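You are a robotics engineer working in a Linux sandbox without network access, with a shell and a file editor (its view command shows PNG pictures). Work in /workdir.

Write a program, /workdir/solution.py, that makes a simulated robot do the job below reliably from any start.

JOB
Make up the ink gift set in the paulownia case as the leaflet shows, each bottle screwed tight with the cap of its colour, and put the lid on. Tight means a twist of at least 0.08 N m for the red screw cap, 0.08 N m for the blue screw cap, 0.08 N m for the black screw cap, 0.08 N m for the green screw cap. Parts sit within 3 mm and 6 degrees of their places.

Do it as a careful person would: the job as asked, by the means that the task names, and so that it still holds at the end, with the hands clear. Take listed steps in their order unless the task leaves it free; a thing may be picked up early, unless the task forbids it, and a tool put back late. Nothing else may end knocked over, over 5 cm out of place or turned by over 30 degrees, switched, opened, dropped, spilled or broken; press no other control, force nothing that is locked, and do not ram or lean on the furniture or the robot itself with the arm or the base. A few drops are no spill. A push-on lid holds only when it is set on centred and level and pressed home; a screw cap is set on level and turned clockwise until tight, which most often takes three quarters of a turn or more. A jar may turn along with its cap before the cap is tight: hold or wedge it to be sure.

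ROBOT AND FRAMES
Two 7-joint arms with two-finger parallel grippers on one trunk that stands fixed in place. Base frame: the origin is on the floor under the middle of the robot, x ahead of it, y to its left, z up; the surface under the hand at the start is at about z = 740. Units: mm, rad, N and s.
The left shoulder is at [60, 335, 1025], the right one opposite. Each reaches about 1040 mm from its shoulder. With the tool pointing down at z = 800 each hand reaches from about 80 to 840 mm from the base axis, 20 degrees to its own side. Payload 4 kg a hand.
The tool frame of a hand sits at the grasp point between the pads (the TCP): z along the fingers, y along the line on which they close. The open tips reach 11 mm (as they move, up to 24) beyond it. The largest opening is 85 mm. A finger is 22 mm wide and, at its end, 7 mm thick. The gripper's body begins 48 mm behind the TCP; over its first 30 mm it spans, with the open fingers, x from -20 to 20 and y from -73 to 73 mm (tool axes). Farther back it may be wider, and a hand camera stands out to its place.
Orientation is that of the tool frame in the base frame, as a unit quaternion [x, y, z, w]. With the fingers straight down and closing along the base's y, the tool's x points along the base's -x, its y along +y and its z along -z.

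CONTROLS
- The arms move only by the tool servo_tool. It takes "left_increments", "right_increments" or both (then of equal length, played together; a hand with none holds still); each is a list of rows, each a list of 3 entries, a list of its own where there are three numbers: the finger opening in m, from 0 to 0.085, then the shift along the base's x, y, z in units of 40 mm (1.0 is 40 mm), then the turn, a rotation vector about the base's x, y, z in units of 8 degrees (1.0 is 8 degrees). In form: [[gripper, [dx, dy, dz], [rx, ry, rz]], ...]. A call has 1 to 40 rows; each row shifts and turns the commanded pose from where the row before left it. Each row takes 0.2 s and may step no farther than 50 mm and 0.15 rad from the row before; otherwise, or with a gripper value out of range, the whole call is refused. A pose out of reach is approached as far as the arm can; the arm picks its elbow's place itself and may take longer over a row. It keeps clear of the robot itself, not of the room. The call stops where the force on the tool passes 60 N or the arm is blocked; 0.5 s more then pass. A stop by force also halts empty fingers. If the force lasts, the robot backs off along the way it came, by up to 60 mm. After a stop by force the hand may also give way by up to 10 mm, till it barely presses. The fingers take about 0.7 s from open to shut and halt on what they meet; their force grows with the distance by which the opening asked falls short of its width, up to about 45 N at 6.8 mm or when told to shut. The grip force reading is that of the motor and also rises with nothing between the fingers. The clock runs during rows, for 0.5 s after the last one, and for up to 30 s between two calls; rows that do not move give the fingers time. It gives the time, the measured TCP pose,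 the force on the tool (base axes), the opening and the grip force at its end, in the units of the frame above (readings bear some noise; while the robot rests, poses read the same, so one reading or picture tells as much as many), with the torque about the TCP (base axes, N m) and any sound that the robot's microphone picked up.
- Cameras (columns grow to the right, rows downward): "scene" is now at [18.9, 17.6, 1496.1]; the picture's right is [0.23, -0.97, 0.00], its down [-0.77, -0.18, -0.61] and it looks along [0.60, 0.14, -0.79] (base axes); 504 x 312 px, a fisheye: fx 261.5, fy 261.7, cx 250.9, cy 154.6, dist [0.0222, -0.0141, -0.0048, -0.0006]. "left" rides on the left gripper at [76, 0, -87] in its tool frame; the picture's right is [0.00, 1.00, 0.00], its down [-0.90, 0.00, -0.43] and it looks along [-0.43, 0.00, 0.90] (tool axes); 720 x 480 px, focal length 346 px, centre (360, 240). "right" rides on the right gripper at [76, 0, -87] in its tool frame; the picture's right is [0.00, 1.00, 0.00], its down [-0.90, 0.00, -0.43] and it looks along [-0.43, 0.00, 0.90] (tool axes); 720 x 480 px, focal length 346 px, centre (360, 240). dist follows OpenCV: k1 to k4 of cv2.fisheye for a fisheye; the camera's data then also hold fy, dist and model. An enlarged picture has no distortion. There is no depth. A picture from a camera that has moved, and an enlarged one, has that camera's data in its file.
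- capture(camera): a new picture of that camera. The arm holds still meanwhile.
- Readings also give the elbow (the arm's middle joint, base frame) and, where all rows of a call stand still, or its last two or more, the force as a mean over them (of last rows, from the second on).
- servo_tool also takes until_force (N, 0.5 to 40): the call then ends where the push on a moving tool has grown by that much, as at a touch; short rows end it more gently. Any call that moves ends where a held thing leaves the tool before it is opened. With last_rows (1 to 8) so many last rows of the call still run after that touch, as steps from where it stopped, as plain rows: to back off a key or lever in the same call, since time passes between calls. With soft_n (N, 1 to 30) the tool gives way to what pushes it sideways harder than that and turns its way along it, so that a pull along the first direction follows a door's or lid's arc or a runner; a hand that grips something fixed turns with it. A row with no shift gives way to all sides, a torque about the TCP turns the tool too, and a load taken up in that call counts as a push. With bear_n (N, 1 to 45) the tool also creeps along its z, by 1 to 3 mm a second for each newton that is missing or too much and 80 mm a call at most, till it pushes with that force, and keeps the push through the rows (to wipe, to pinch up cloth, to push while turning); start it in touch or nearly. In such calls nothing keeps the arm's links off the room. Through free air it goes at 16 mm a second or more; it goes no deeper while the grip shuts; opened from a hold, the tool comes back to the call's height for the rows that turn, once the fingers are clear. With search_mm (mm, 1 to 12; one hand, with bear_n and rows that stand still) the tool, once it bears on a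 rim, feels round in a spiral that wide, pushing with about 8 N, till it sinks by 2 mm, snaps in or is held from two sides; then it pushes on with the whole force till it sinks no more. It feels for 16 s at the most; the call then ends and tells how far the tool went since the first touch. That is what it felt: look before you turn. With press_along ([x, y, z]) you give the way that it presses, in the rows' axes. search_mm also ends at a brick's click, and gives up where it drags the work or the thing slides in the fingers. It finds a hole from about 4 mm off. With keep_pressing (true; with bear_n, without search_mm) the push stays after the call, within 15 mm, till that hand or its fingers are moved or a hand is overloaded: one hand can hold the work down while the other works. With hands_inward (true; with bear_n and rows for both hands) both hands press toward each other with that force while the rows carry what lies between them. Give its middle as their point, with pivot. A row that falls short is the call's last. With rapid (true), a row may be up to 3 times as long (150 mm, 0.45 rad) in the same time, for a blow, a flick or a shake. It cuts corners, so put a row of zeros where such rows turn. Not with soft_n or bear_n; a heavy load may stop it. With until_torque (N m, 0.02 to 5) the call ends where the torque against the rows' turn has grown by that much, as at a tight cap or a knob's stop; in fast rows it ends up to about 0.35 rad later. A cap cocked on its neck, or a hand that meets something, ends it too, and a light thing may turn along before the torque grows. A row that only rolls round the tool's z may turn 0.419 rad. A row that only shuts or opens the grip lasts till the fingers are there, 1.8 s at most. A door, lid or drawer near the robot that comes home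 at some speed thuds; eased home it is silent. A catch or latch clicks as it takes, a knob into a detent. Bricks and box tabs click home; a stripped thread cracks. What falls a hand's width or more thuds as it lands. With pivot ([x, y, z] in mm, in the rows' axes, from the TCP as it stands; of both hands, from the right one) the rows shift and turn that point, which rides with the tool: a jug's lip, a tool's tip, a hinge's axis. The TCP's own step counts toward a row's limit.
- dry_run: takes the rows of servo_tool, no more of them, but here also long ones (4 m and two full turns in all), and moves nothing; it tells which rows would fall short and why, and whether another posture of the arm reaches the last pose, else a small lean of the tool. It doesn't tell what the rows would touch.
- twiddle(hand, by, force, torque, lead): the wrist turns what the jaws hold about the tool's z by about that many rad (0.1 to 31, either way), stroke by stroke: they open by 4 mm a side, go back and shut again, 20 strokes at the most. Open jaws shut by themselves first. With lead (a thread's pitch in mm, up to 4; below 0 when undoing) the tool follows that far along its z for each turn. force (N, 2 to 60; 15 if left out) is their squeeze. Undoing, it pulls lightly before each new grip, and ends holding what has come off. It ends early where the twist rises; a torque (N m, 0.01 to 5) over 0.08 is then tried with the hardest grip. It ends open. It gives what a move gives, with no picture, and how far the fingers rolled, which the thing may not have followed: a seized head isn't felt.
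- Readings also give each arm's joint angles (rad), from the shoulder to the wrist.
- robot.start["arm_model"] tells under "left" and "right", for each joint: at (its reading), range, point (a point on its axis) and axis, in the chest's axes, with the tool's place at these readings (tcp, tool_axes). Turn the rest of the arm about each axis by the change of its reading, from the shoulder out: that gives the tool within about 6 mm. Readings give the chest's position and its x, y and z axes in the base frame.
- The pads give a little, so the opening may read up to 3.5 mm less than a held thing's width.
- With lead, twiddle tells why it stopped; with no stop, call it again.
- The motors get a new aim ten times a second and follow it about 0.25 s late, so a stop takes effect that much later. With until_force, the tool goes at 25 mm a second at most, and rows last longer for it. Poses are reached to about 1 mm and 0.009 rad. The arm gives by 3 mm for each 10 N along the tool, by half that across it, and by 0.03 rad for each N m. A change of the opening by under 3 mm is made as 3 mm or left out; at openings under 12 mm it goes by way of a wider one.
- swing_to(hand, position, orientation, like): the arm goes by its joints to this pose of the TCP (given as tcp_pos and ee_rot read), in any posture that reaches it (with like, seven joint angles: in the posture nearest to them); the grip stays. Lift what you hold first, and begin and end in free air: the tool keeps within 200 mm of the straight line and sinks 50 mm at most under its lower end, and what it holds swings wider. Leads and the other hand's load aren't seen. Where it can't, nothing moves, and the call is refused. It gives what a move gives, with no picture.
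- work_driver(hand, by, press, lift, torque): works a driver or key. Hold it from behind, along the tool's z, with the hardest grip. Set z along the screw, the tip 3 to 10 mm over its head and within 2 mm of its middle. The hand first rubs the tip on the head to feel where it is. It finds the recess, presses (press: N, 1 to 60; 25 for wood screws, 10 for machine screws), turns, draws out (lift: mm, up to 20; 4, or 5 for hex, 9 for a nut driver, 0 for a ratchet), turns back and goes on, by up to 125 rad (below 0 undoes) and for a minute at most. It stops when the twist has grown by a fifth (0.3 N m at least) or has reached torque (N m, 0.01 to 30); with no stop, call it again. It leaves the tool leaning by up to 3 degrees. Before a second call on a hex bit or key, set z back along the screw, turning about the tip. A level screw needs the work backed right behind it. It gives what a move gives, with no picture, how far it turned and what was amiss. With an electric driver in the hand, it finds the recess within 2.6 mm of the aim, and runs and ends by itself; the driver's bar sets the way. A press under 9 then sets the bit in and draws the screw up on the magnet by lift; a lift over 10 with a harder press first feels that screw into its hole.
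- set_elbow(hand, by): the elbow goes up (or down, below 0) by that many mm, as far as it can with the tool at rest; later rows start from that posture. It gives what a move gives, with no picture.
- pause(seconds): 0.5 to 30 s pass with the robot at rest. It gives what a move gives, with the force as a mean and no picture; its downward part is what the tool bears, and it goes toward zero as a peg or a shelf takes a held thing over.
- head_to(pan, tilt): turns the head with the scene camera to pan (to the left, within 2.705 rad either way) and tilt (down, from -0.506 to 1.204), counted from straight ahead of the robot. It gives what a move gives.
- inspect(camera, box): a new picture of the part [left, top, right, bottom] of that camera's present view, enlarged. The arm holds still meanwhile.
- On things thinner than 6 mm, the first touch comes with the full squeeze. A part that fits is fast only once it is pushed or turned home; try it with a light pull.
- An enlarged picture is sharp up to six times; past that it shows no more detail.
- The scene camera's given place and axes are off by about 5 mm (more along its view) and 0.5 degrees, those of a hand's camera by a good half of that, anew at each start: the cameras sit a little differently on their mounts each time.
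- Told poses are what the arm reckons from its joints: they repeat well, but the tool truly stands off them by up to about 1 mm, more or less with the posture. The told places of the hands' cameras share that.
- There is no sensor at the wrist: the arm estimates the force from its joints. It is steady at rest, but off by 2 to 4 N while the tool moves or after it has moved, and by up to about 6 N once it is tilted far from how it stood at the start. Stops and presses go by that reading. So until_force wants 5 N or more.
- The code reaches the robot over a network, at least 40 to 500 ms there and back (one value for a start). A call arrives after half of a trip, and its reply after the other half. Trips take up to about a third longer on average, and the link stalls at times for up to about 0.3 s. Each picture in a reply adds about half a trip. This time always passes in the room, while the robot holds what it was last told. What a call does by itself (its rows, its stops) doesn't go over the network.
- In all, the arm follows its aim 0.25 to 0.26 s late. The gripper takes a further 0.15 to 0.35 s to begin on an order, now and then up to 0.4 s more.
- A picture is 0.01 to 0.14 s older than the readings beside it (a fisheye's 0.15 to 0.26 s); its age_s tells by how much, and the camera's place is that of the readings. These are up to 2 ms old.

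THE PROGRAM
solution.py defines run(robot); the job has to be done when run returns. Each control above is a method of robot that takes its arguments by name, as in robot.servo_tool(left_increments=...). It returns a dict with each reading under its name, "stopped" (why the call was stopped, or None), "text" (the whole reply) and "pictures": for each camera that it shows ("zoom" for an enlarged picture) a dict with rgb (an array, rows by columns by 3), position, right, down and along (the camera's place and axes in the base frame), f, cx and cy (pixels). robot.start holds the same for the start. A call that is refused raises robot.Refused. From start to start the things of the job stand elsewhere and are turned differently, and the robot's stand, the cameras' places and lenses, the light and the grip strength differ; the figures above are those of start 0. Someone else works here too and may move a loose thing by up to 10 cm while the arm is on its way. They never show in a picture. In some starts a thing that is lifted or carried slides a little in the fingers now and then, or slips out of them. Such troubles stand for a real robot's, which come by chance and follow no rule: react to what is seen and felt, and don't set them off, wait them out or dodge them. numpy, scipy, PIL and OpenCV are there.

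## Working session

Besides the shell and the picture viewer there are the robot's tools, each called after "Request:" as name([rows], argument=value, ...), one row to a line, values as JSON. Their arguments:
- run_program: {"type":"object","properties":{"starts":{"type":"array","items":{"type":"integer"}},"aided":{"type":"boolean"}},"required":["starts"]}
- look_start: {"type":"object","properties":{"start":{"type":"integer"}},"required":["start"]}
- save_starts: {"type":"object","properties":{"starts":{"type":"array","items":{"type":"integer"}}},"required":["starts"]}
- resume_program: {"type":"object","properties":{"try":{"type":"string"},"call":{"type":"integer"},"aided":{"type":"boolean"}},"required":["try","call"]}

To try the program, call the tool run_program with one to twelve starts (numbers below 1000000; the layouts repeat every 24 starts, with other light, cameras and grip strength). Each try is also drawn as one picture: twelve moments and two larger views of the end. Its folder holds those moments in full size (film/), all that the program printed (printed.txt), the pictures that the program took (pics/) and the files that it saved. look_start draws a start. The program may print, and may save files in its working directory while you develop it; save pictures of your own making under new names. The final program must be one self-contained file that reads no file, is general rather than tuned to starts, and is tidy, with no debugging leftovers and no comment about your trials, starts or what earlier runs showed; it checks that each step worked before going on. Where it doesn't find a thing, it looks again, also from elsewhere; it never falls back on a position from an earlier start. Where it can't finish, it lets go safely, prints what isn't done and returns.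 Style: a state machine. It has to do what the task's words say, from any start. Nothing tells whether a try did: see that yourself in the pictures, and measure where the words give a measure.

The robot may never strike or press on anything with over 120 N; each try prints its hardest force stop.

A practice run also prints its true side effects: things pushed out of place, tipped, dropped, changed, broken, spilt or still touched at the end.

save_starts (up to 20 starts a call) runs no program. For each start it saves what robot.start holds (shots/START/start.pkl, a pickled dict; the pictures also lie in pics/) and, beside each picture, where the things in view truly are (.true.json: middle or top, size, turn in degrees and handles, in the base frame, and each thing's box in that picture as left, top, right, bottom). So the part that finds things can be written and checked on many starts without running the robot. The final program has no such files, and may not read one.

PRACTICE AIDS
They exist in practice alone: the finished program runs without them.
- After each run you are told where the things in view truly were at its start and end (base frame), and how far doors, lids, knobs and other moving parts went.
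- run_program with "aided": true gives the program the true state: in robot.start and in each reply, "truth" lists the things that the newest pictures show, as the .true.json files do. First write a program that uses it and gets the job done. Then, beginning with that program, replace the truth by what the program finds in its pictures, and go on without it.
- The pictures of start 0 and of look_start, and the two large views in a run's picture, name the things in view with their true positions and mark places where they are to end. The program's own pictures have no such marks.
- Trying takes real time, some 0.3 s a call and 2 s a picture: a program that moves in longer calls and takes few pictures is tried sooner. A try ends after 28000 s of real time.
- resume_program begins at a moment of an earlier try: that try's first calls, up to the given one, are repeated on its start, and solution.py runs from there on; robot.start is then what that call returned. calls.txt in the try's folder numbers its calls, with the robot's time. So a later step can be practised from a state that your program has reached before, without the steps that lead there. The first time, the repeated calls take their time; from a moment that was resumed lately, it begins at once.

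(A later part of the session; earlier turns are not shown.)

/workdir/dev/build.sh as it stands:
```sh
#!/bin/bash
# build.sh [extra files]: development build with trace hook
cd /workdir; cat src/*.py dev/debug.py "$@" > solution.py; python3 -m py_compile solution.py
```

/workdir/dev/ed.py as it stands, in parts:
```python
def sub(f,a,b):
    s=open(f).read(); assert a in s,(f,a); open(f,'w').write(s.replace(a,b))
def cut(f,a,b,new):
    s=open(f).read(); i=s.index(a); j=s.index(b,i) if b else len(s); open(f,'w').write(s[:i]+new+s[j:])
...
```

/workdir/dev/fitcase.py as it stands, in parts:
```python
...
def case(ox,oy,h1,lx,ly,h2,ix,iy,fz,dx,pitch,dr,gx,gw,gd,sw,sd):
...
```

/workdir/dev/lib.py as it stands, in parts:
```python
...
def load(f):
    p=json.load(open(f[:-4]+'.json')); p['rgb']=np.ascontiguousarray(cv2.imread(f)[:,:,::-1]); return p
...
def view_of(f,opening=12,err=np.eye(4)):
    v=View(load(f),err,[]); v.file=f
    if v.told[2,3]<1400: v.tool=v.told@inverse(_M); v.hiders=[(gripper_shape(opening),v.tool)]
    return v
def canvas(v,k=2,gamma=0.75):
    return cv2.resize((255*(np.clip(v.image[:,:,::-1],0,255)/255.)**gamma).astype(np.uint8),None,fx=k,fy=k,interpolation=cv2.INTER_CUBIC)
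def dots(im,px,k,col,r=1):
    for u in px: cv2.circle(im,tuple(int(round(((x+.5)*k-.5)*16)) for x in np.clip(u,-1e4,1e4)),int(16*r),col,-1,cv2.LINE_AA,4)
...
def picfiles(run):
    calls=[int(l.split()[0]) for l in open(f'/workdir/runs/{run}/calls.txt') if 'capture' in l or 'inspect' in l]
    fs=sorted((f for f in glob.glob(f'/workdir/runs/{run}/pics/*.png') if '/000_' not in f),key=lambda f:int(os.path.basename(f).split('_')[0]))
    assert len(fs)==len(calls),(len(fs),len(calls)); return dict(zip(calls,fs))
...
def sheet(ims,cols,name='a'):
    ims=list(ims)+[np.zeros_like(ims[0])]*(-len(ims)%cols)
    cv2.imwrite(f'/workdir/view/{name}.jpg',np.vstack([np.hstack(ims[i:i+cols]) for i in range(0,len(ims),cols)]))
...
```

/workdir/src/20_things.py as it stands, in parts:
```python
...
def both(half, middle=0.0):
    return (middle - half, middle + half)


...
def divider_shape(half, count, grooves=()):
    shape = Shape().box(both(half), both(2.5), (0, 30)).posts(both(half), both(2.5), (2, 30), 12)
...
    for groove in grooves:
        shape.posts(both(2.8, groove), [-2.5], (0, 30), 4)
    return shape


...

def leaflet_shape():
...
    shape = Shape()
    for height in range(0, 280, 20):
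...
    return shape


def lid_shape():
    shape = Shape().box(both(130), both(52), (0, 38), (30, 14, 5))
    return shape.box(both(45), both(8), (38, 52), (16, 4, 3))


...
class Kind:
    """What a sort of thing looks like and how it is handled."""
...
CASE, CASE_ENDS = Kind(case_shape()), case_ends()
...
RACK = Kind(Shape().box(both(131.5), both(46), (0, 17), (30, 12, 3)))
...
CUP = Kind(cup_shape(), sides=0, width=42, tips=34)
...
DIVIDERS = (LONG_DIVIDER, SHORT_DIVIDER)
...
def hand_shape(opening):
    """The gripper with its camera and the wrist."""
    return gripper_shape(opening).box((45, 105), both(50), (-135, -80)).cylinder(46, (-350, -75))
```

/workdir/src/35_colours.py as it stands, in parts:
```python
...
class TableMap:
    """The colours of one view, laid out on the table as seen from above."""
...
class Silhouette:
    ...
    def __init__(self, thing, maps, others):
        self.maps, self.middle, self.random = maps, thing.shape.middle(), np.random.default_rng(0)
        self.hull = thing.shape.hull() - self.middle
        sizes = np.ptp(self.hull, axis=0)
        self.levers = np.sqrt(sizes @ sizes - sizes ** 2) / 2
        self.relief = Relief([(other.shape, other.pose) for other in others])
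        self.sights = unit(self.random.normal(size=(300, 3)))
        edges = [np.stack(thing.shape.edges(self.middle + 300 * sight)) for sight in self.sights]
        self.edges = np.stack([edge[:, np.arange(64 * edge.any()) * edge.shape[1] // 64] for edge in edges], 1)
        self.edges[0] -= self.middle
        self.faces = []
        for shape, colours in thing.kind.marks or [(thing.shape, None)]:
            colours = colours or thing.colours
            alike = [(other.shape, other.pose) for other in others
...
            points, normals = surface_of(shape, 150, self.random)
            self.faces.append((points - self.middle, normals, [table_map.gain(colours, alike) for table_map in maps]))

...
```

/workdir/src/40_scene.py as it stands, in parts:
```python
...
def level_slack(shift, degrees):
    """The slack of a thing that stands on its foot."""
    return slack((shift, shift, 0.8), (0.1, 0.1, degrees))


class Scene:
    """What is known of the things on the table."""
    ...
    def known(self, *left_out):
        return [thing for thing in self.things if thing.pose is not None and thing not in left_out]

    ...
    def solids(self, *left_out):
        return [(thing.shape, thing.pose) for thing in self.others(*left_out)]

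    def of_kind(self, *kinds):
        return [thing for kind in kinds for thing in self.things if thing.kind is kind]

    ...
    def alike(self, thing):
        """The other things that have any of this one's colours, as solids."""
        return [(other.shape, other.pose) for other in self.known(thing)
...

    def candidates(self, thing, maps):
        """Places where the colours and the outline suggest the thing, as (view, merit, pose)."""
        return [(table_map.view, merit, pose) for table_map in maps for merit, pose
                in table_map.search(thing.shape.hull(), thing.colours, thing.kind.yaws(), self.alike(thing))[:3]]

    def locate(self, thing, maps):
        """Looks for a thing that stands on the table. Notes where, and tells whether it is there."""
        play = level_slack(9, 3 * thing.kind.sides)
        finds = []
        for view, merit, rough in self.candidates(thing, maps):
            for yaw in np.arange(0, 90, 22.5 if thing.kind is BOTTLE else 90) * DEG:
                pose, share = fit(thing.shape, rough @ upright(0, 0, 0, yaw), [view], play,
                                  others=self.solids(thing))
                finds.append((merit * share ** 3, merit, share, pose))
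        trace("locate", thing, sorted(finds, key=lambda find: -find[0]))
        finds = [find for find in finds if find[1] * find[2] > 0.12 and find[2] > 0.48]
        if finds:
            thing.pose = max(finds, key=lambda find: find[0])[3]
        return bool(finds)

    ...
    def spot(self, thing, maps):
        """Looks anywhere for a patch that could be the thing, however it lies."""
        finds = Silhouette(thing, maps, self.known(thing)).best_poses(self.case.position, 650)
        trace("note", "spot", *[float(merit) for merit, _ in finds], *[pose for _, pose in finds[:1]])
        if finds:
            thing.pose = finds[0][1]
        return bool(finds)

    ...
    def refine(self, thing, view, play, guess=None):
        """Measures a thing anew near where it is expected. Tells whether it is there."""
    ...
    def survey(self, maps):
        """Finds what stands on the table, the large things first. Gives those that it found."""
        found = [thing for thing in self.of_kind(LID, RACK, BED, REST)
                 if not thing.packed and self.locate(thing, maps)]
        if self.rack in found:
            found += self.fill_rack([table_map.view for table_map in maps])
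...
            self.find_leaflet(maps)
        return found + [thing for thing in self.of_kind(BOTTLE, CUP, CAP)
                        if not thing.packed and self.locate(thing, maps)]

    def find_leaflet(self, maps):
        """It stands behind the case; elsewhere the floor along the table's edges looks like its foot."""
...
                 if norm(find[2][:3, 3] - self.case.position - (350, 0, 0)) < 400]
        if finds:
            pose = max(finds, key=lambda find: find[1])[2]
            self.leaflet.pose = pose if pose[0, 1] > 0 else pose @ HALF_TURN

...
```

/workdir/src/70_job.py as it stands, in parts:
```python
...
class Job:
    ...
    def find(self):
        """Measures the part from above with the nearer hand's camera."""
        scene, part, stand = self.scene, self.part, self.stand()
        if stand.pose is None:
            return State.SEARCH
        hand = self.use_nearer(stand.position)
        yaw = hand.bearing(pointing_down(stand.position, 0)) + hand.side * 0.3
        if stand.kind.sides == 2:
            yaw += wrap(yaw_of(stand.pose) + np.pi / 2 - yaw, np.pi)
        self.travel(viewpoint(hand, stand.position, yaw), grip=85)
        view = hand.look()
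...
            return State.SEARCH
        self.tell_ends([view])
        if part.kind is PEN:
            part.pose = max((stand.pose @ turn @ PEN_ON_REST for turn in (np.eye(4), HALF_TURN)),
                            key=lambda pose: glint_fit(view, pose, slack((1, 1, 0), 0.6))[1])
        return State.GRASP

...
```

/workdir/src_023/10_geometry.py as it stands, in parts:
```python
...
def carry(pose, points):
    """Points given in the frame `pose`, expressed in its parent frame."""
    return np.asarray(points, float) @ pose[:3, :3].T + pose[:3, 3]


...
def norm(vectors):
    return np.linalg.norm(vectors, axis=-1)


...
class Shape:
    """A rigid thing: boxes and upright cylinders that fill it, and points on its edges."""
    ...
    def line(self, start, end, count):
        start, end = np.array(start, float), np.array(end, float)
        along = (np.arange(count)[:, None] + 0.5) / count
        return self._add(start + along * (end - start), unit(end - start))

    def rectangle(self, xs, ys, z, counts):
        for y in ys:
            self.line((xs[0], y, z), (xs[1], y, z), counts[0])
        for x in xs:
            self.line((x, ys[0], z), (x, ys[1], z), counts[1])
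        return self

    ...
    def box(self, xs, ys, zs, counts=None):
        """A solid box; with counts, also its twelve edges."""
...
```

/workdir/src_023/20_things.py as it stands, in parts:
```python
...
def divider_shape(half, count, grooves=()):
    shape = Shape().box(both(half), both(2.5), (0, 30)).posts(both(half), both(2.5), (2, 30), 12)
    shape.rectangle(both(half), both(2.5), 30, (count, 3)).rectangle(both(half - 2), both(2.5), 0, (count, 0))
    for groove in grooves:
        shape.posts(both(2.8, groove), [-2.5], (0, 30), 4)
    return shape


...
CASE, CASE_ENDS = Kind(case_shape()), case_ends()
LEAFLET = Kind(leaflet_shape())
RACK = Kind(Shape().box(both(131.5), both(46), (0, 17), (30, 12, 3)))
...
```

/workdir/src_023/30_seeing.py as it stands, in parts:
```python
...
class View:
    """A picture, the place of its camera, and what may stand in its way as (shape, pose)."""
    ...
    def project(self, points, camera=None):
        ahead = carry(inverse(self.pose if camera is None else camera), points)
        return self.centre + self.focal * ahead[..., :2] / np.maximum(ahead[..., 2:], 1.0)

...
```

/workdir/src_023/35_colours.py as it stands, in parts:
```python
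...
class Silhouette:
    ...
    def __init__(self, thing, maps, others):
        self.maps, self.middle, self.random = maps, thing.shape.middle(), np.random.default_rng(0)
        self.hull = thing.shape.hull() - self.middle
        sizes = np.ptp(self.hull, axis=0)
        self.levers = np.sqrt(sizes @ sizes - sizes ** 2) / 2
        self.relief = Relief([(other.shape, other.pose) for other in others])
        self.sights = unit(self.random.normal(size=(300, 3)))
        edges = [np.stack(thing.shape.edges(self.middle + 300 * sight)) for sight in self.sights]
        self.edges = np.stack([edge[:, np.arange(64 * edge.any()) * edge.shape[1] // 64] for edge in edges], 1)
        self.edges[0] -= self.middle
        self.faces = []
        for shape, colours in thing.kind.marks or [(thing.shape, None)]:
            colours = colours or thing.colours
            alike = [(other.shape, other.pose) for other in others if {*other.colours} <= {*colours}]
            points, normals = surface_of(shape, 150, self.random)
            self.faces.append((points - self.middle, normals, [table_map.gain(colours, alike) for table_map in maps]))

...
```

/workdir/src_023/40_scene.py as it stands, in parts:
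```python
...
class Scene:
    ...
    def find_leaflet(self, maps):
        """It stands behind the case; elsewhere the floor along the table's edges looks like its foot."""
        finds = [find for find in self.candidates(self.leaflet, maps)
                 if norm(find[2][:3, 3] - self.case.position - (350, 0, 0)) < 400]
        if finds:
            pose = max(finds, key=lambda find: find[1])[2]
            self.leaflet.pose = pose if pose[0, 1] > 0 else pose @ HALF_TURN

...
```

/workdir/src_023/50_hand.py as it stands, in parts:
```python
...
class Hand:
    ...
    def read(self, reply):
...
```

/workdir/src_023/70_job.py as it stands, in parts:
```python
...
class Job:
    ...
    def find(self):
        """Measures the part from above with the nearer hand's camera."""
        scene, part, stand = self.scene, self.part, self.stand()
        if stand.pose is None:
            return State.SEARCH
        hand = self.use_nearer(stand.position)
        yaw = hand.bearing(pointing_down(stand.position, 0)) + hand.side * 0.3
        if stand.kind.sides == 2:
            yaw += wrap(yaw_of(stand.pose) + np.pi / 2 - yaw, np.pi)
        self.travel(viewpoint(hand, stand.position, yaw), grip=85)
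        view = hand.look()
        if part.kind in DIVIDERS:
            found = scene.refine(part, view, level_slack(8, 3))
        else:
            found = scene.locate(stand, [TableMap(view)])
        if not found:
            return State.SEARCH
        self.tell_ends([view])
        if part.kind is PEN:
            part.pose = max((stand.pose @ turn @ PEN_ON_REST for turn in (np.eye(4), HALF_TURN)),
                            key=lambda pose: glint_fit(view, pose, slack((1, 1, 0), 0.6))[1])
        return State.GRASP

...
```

```bash
cd /workdir; export OMP_NUM_THREADS=1 OPENBLAS_NUM_THREADS=1; cat dev/ed.py; cat > /tmp/e.py <<'E'
exec(open('/workdir/dev/ed.py').read())
sub(T,'''    shape.rectangle(both(half), both(2.5), 30, (count, 3)).rectangle(both(half - 2), both(2.5), 0, (count, 0))
''','''    shape.rectangle(both(half), both(2.5), 30, (count, 6)).rectangle(both(half), both(2.5), 2, (0, 6))
    shape.rectangle(both(half - 2), both(2.5), 0, (count, 0))
''')
cut(T,'def leaflet_shape','def lid_shape','''def leaflet_shape():
    """Its leaning face, as steps."""
    shape = Shape()
    for height in range(0, 280, 20):
        shape.line((-215, height / 2, height), (215, height / 2, height), 30)
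        shape.box(both(220), (height / 2, height / 2 + 15), (height, height + 25))
    return shape


''')
sub(T,'LEAFLET = Kind(leaflet_shape())','LEAFLET, LEAFLET_FOOT = Kind(leaflet_shape()), Kind(Shape().box(both(210), (0, 30), (0, 40)))')
cut(S,'        finds = [find for find in self.candidates(self.leaflet','        if finds:\n            pose = max','''        foot = dataclasses.replace(self.leaflet, kind=LEAFLET_FOOT)
        finds = [find for find in self.candidates(foot, maps)
                 if norm(find[2][:3, 3] - self.case.position - (350, 0, 0)) < 400]
''')
sub(S,'''        self.find_leaflet(maps)
''','''        if self.leaflet.pose is None:
            self.find_leaflet(maps)
''')
sub(C,'''            alike = [(other.shape, other.pose) for other in others if {*other.colours} <= {*colours}]
''','''            alike = [(other.shape, other.pose) for other in others
                     if other.kind is LEAFLET or {*other.colours} <= {*colours}]
''')
sub(S,'''        """The other things that have any of this one's colours, as solids."""
        return [(other.shape, other.pose) for other in self.known(thing) if {*other.colours} & {*thing.colours}]
''','''        """The other things that have any of this one's colours, as solids."""
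        return [(other.shape, other.pose) for other in self.known(thing)
                if other.kind is LEAFLET or {*other.colours} & {*thing.colours}]
''')
sub(J,'''        if part.kind in DIVIDERS:
            found = scene.refine(part, view, level_slack(8, 3))
        else:
            found = scene.locate(stand, [TableMap(view)])
        if not found:
''','''        located = part.kind not in DIVIDERS and scene.locate(stand, [TableMap(view)])
        if not (located or scene.refine(stand, view, level_slack(8, 3))):
''')
E
python3 /tmp/e.py; cat dev/t_over.py; cat dev/t_leaf.py
```

```text
def sub(f,a,b):
    s=open(f).read(); assert a in s,(f,a); open(f,'w').write(s.replace(a,b))
def cut(f,a,b,new):
    s=open(f).read(); i=s.index(a); j=s.index(b,i) if b else len(s); open(f,'w').write(s[:i]+new+s[j:])
G,T,V,C,M,S,H,P,J,D='src/10_geometry.py','src/20_things.py','src/30_seeing.py','src/35_colours.py','src/37_marks.py','src/40_scene.py','src/50_hand.py','src/60_plan.py','src/70_job.py','dev/debug.py'
exec(open('/workdir/dev/topview.py').read().split("if __name__")[0])
def one(run):
    global trace
    st=state_of(run,'FIND'); old=scene_of(run); sc=Scene(); log=[]
    def trace(tag,*a):
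        if tag=='locate': log.append((a[0],a[1][0][1:3] if a[1] else (0,0)))
    first=min(int(f.split('state')[-1][:-4]) for f in glob.glob(f'runs/{run}/state*.pkl') if pickle.load(open(f,'rb'))['state']=='FIND')
    fs=[f for c,f in picfiles(run).items() if c<=first]
    sc.locate(sc.case,[TableMap(View(load(fs[0]),np.eye(4),[]))]); sc.case.pose=old.case.pose
    hid=[(hand_shape(85),a) for e,a,g in st['hands']]
    maps=[TableMap(View(load(f),st['head'],hid)) for f in fs[-3:]]
    sc.survey(maps)
    o={t.name:t for t in old.things}
    def d(t): return '' if t.pose is not None and o[t.name].pose is not None and norm(t.position-o[t.name].position)<4 else '!'
    return run[4:]+' '+' '.join('%s%s %02d/%02d'%(d(t),t.name.split()[-1][:3],m*100,s*100) for t,(m,s) in log)+' leaf%s'%d(sc.leaflet)
print('\n'.join(pmap(one,[os.path.basename(r) for a in sys.argv[1:] for r in sorted(glob.glob(f'runs/{a}*'))])))
exec(open('/workdir/dev/lib.py').read())
def one(run):
    st=[pickle.load(open(f,'rb')) | {'n':int(f.split('state')[1][:-4])} for f in sorted(glob.glob(f'/workdir/runs/{run}/state0*.pkl'))]
    st=next(s for s in st if s['state']=='FIND')
    pf=picfiles(run); fs=[pf[c] for c in sorted(pf) if c<=st['n']][-3:]
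    maps=[TableMap(View(load(f),st['head'],[])) for f in fs]
    sc=Scene()
    for t,(p,k) in zip(sc.things,st['things']): t.pose=p
    c=sorted(sc.candidates(sc.leaflet,maps),key=lambda f:-f[1])
    return run+' '+' '.join('%.2f(%d,%d,%d)'%(m,*xyw(p)[[0,1,3]]) for _,m,p in c[:6])
print('\n'.join(pmap(one,[r for r in sorted(os.listdir('/workdir/runs')) if r[:3] in sys.argv[1:]])))
```

```bash
cd /workdir; export OMP_NUM_THREADS=1 OPENBLAS_NUM_THREADS=1; cat > /tmp/e.py <<'E'
exec(open('/workdir/dev/ed.py').read())
sub(S,'''        return [(other.shape, other.pose) for other in self.known(thing)
                if other.kind is LEAFLET or {*other.colours} & {*thing.colours}]
''','''        return [(other.shape, other.pose) for other in self.known(thing) if {*other.colours} & {*thing.colours}]
''')
E
python3 /tmp/e.py
cat > /tmp/a.py <<'E'
exec(open('/workdir/dev/lib.py').read())
ims=[]
for run in [f'023_start{k}' for k in range(36,48)]+[f'019_start{k}' for k in range(12,24) if os.path.exists(f'/workdir/runs/019_start{k}')]+[f'022_start{k}' for k in range(24,36)]:
    st=[pickle.load(open(f,'rb')) | {'n':int(f.split('state')[1][:-4])} for f in sorted(glob.glob(f'/workdir/runs/{run}/state0*.pkl'))]
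    st=next(s for s in st if s['state']=='FIND')
    pf=picfiles(run); f=[pf[c] for c in sorted(pf) if c<=st['n']][-1]
    v=View(load(f),st['head'],[]); p=st['things'][3][0]
    im=canvas(v,1)
    if p is not None: dots(im,v.project(carry(p,LEAFLET.shape.points)),1,(0,0,255),1.2)
    cv2.putText(im,run,(2,200),0,0.5,(0,255,255)); ims.append(im[:210])
sheet([i for i in ims[:12]+ims[-12:]],4)
E
python3 /tmp/a.py
```

```text
(no output)
```

View /workdir/view/a.jpg

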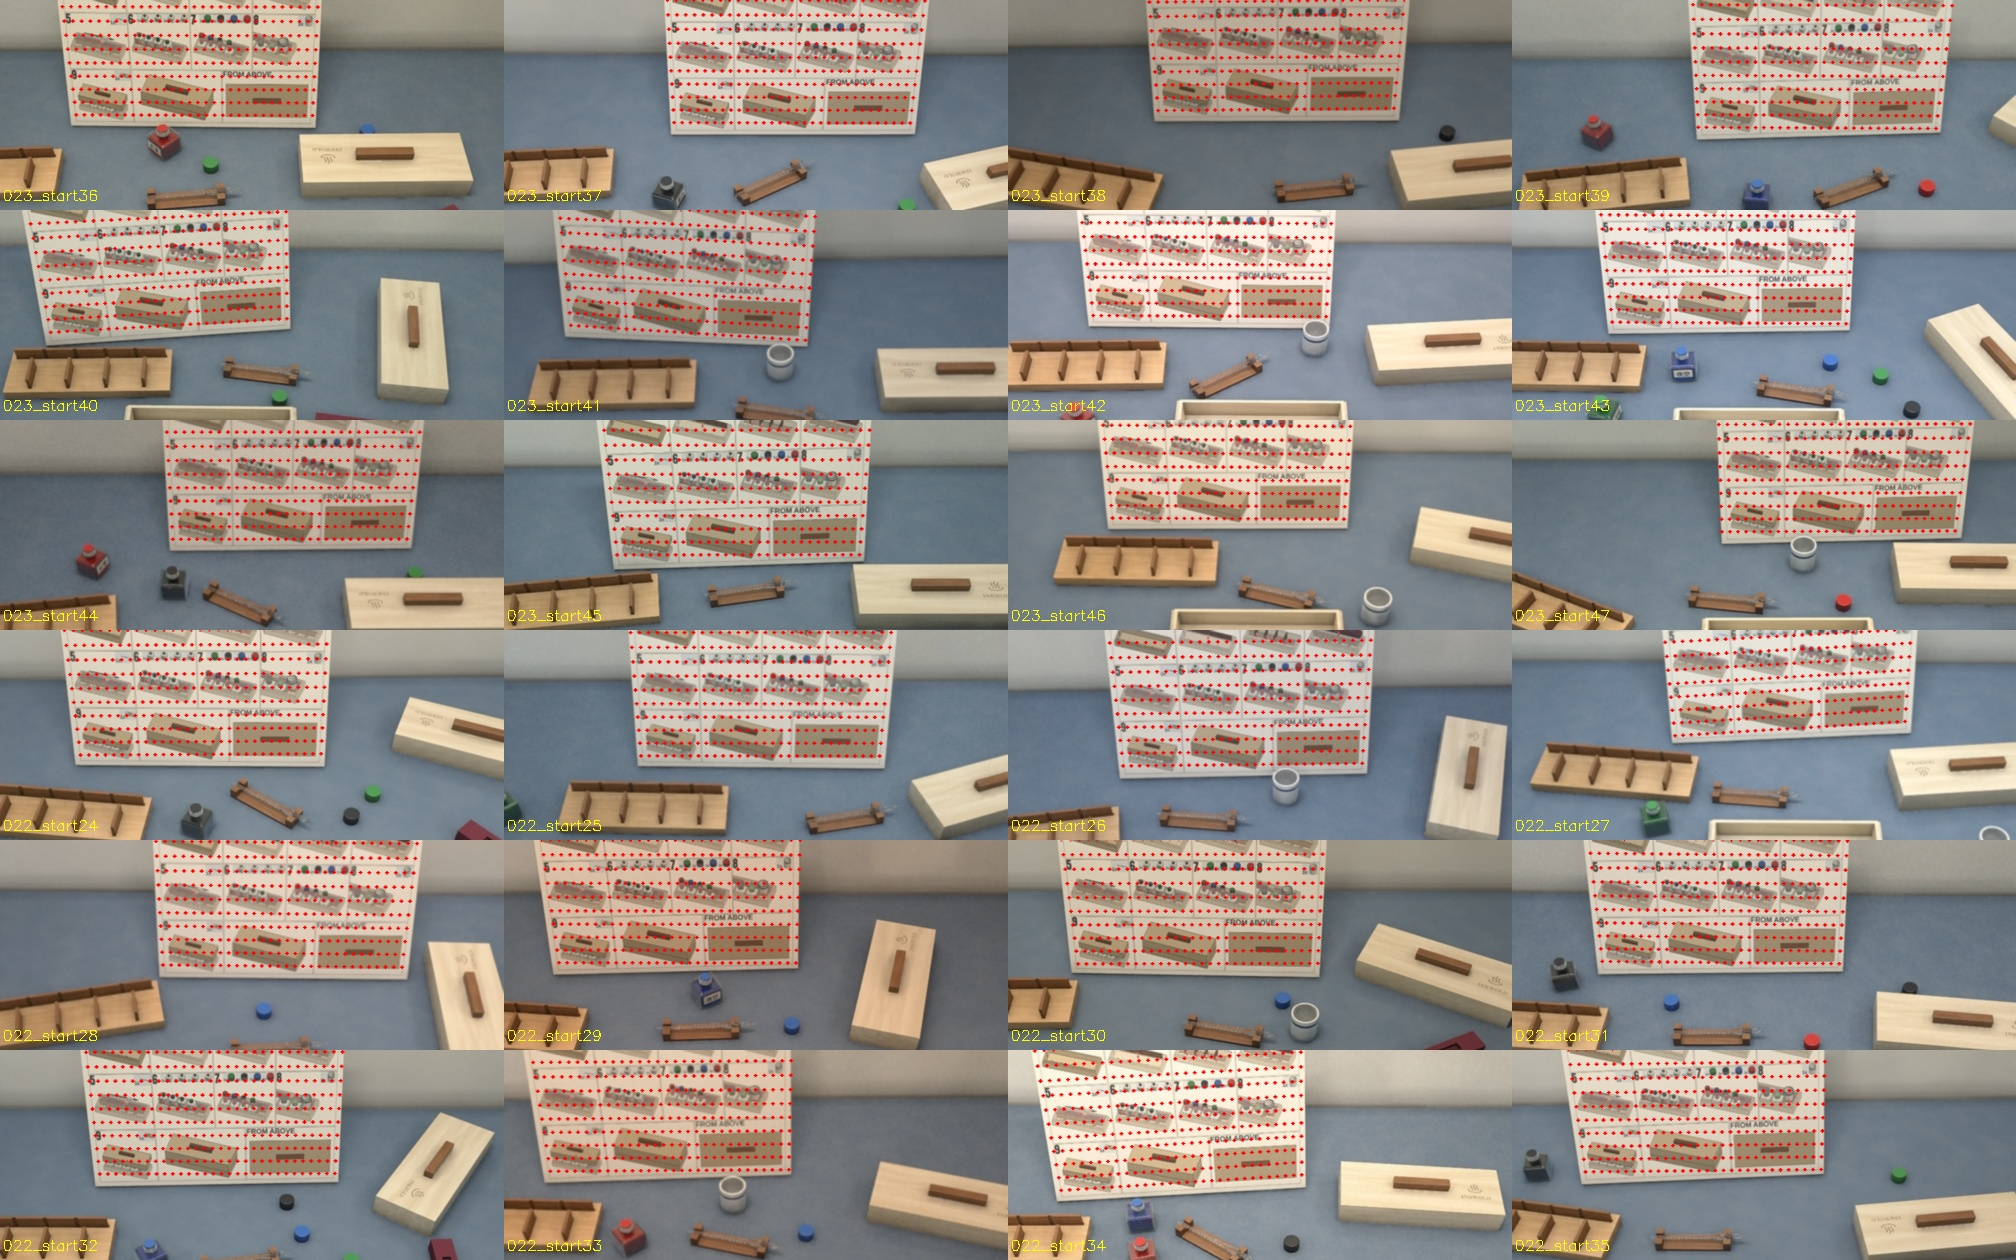

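```bash
cd /workdir; export OMP_NUM_THREADS=1 OPENBLAS_NUM_THREADS=1; sed -i 's|shape.box(both(220), (height / 2, height / 2 + 15), (height, height + 25))|shape.box(both(220), both(9, height / 2), (max(height - 20, 0), height + 5))|' src/20_things.py
time python3 dev/t_over.py 023 022 | cut -c1-200
cat > /tmp/a.py <<'E'
exec(open('/workdir/dev/lib.py').read())
run='023_start42'; st=pickle.load(open(f'/workdir/runs/{run}/state1107.pkl','rb')); st0=pickle.load(open(f'/workdir/runs/{run}/state1096.pkl','rb'))
sc=Scene()
for t,(p,k) in zip(sc.things,st0['things']): t.pose=p; t.packed=k
pf=picfiles(run); cup=sc.of_kind(CUP)[0]
f=[pf[c] for c in sorted(pf) if c<=1099][-1]; v=view_of(f,85,st['hands'][1][0])
print(f,sc.locate(cup,[TableMap(v)]),cup.position, sc.refine(cup,v,level_slack(8,3)),cup.position)
maps=[TableMap(View(load(pf[c]),st['head'],[(hand_shape(85),a) for e,a,g in st['hands']])) for c in [c for c in sorted(pf) if c<=1107][-3:]]
t=time.time(); print(sc.spot(cup,maps),cup.position,time.time()-t)
E
python3 /tmp/a.py
```

```text
start36 cas 74/71 lid 72/93 rac 76/75 bed 76/83 res 43/98 bot 49/78 bot 62/79 bot 53/70 bot 48/71 cup 55/89 cap 85/99 cap 47/98 cap 64/95 cap 82/99 leaf
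start37 cas 74/65 lid 75/93 rac 80/78 bed 82/90 res 48/95 bot 55/70 bot 64/76 bot 57/75 bot 53/88 cup 54/89 cap 86/99 cap 86/96 cap 60/96 cap 84/99 leaf
start38 cas 73/68 lid 75/93 rac 81/89 bed 78/83 res 46/95 bot 60/79 bot 54/73 bot 57/74 bot 51/78 cup 48/87 cap 86/94 cap 84/98 cap 60/94 cap 83/98 leaf
start39 cas 69/66 lid 77/91 rac 78/88 bed 78/89 res 44/96 bot 59/77 bot 61/67 bot 59/75 bot 49/83 cup 43/58 cap 86/99 cap 86/98 cap 58/94 cap 81/98 leaf
start40 cas 74/72 lid 67/75 rac 71/78 bed 76/82 res 41/96 bot 59/68 bot 57/77 bot 50/68 bot 49/70 cup 44/92 cap 86/99 cap 85/96 cap 67/95 cap 66/98 leaf
start41 cas 71/69 lid 77/93 rac 80/80 bed 84/83 res 39/96 bot 57/68 bot 56/72 bot 52/71 bot 47/77 cup 44/81 cap 84/99 cap 87/96 cap 61/93 cap 82/98 leaf
start42 cas 74/74 lid 75/95 rac 78/68 bed 75/94 res 39/97 bot 52/70 bot 63/74 bot 47/76 bot 50/84 cup 36/83 cap 86/98 cap 85/94 cap 61/96 cap 81/98 leaf
start43 cas 75/68 lid 80/96 rac 78/70 bed 82/77 res 40/96 bot 59/79 bot 48/73 bot 50/79 bot 48/83 cup 55/91 cap 85/97 cap 88/97 cap 57/94 cap 84/99 leaf
start44 cas 70/66 lid 77/94 rac 83/90 bed 78/81 res 47/96 bot 56/68 bot 55/68 bot 53/71 bot 50/76 cup 51/86 cap 84/99 cap 86/95 cap 61/95 cap 51/94 leaf
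start45 cas 71/75 lid 69/95 rac 80/87 bed 80/83 res 45/94 bot 52/82 bot 62/83 bot 50/77 bot 50/80 cup 47/91 cap 84/98 cap 85/85 cap 64/96 cap 81/99 leaf
start46 cas 75/73 lid 76/97 rac 74/75 bed 80/82 res 35/92 bot 49/63 bot 43/70 bot 48/75 bot 47/79 cup 54/88 cap 85/97 cap 86/97 cap 66/94 cap 83/97 leaf
start47 cas 68/68 lid 68/95 rac 82/85 bed 82/82 res 43/87 bot 53/65 bot 64/78 bot 56/70 bot 50/70 cup 29/88 cap 86/99 cap 82/92 cap 63/95 cap 81/98 leaf
start24 cas 74/63 lid 71/98 rac 83/87 bed 84/80 res 47/95 bot 52/65 bot 61/78 bot 52/82 bot 45/77 cup 51/87 cap 83/97 cap 86/96 cap 65/94 cap 83/99 leaf
start25 cas 75/71 lid 75/91 rac 79/85 bed 81/81 res 44/97 bot 61/65 bot 58/76 bot 54/64 bot 53/71 cup 51/89 cap 84/99 cap 88/97 cap 61/95 cap 81/98 leaf
start26 cas 79/62 lid 81/95 rac 81/83 bed 80/88 res 43/93 bot 62/74 bot 62/72 bot 57/72 bot 46/69 cup 42/86 cap 86/98 cap 85/97 cap 58/96 cap 82/98 leaf
start27 cas 74/70 lid 77/93 rac 77/72 bed 82/88 res 43/95 bot 53/73 bot 62/79 bot 49/70 bot 46/75 cup 47/84 cap 83/99 cap 81/97 cap 57/95 cap 82/97 leaf
start28 cas 69/69 lid 78/94 rac 78/76 bed 78/76 res 34/94 bot 61/79 bot 64/74 bot 50/69 bot 55/65 cup 49/86 cap 83/98 cap 88/97 cap 64/93 cap 80/97 leaf
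start29 cas 74/69 lid 73/98 rac 81/88 bed 84/79 res 45/97 bot 54/74 bot 43/76 bot 51/77 bot 50/72 cup 55/61 cap 86/97 cap 88/99 cap 66/95 cap 85/97 leaf
start30 cas 73/69 lid 72/98 rac 79/75 bed 83/90 res 44/96 bot 61/77 bot 58/81 bot 52/77 bot 45/91 cup 43/88 cap 85/98 cap 84/98 cap 64/97 cap 81/98 leaf
start31 cas 71/69 lid 76/95 rac 79/93 bed 82/84 res 46/96 bot 58/78 bot 52/72 bot 58/69 bot 50/84 cup 52/91 cap 87/99 cap 88/99 cap 40/94 cap 82/92 leaf
start32 cas 66/67 lid 56/94 rac 81/86 bed 82/94 res 36/98 bot 53/65 bot 60/75 bot 60/81 bot 47/84 cup 50/91 cap 87/99 cap 87/99 cap 65/93 cap 85/99 leaf
start33 cas 77/71 lid 78/94 rac 74/77 bed 84/86 res 41/94 bot 59/75 bot 49/69 bot 52/69 bot 46/78 cup 45/71 cap 88/95 cap 89/98 cap 69/96 cap 84/97 leaf
start34 cas 77/69 lid 78/93 rac 78/84 bed 82/85 res 40/93 bot 49/69 bot 52/82 bot 44/77 bot 45/70 cup 53/92 cap 85/99 cap 86/97 cap 64/94 cap 82/92 leaf
start35 cas 74/65 lid 74/95 rac 82/91 bed 79/83 res 42/97 bot 69/80 bot 60/76 bot 48/69 bot 51/76 cup 46/89 cap 89/98 cap 85/97 cap 65/95 cap 86/99 leaf
/workdir/runs/023_start42/pics/1166_right.png False [790.85 -89.64 739.94] True [791.77 -89.47 739.76]
True [801.63 -89.73 746.43] 10.0841703414917
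real	2m35.737s
user	5m6.496s
sys	0m1.120s
```

```bash
cd /workdir; cat dev/x_drop.py
```

```text
# practice only: opens the fingers on the way, to stand in for a slip
_follow0 = Hand.follow; _dropped = collections.Counter()
def _follow1(hand, route, pace=ROW_SHIFT):
    job = _S.get('job')
    if 'rng' not in _S: _S['rng'] = np.random.default_rng(int(abs(hand.robot.start['left_tcp_pos'][0]) * 10) + SEED)
    rng = _S['rng']
    if not (hand.loaded and not _dropped[job.part.name]): return _follow0(hand, route, pace)
    _dropped[job.part.name] += 1
    if rng.random() >= CHANCE(job.part.name): return _follow0(hand, route, pace)
    up = len(paced([hand.aim, route[0]], pace)) - 1
    poses = paced([hand.aim, *route[:-1]], pace); poses += poses[-1:] * 3
    k = min(int(rng.integers(max(up - 1, 0), len(poses) - 4)), 36); rows = []
    for i, pose in enumerate(poses[:k + 3]):
        shift = np.round(pose[:3, 3] - hand.aim[:3, 3], 1); turn = rotvec_of(pose @ inverse(hand.aim))
        rows.append([(hand.grip if i < k else hand.width + 9) / 1000, (shift / 40).tolist(), (turn / (8 * DEG)).tolist()])
        hand.aim = frame(hand.aim[:3, 3] + shift, rotvec_of(pose))
    hand.loaded = False; hand.grip = hand.width + 9
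    r = hand.robot.servo_tool(**{hand.name + '_increments': rows}); hand.take_in(r); trace('text', r)
    raise Slip
Hand.follow = _follow1
_skipped = set()
def _choose(job):
    job.visits.clear(); job.tight = 0
    job.part = next((p for p in job.scene.parts if not p.packed and p.name not in _skipped and WANT(p.name)), None)
    return State.FIND if job.part else State.FINISH
Job.choose = _choose
def _skip(job):
    _say('   SKIPPED'); _skipped.add(job.part.name)
    if job.hold is not None: job.set_down()
    return State.CHOOSE
_finish0, _search0, _examine0 = Job.finish, Job.search, Job.examine
Job.finish = lambda job: _skip(job) if job.part else _finish0(job)
Job.search = lambda job: _skip(job) if job.visits[State.SEARCH] > 1 or job.part.kind is PEN and not PENOK else _search0(job)
Job.examine = lambda job: _skip(job) if job.visits[State.EXAMINE] > 4 else _examine0(job)
Job.sweep = _skip
SEED = 1; PENOK = True
```

```bash
cd /workdir; cat > dev/x_cfg.py <<'E'
CHANCE = lambda name: 0.8 if name in ('long divider', 'pen bed', 'pen', 'cup', 'lid', 'red cap', 'black cap') else 0.4
WANT = lambda name: name not in ('green cap', 'blue cap')
E
dev/build.sh dev/x_drop.py dev/x_cfg.py
```

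```text
(no output)
```

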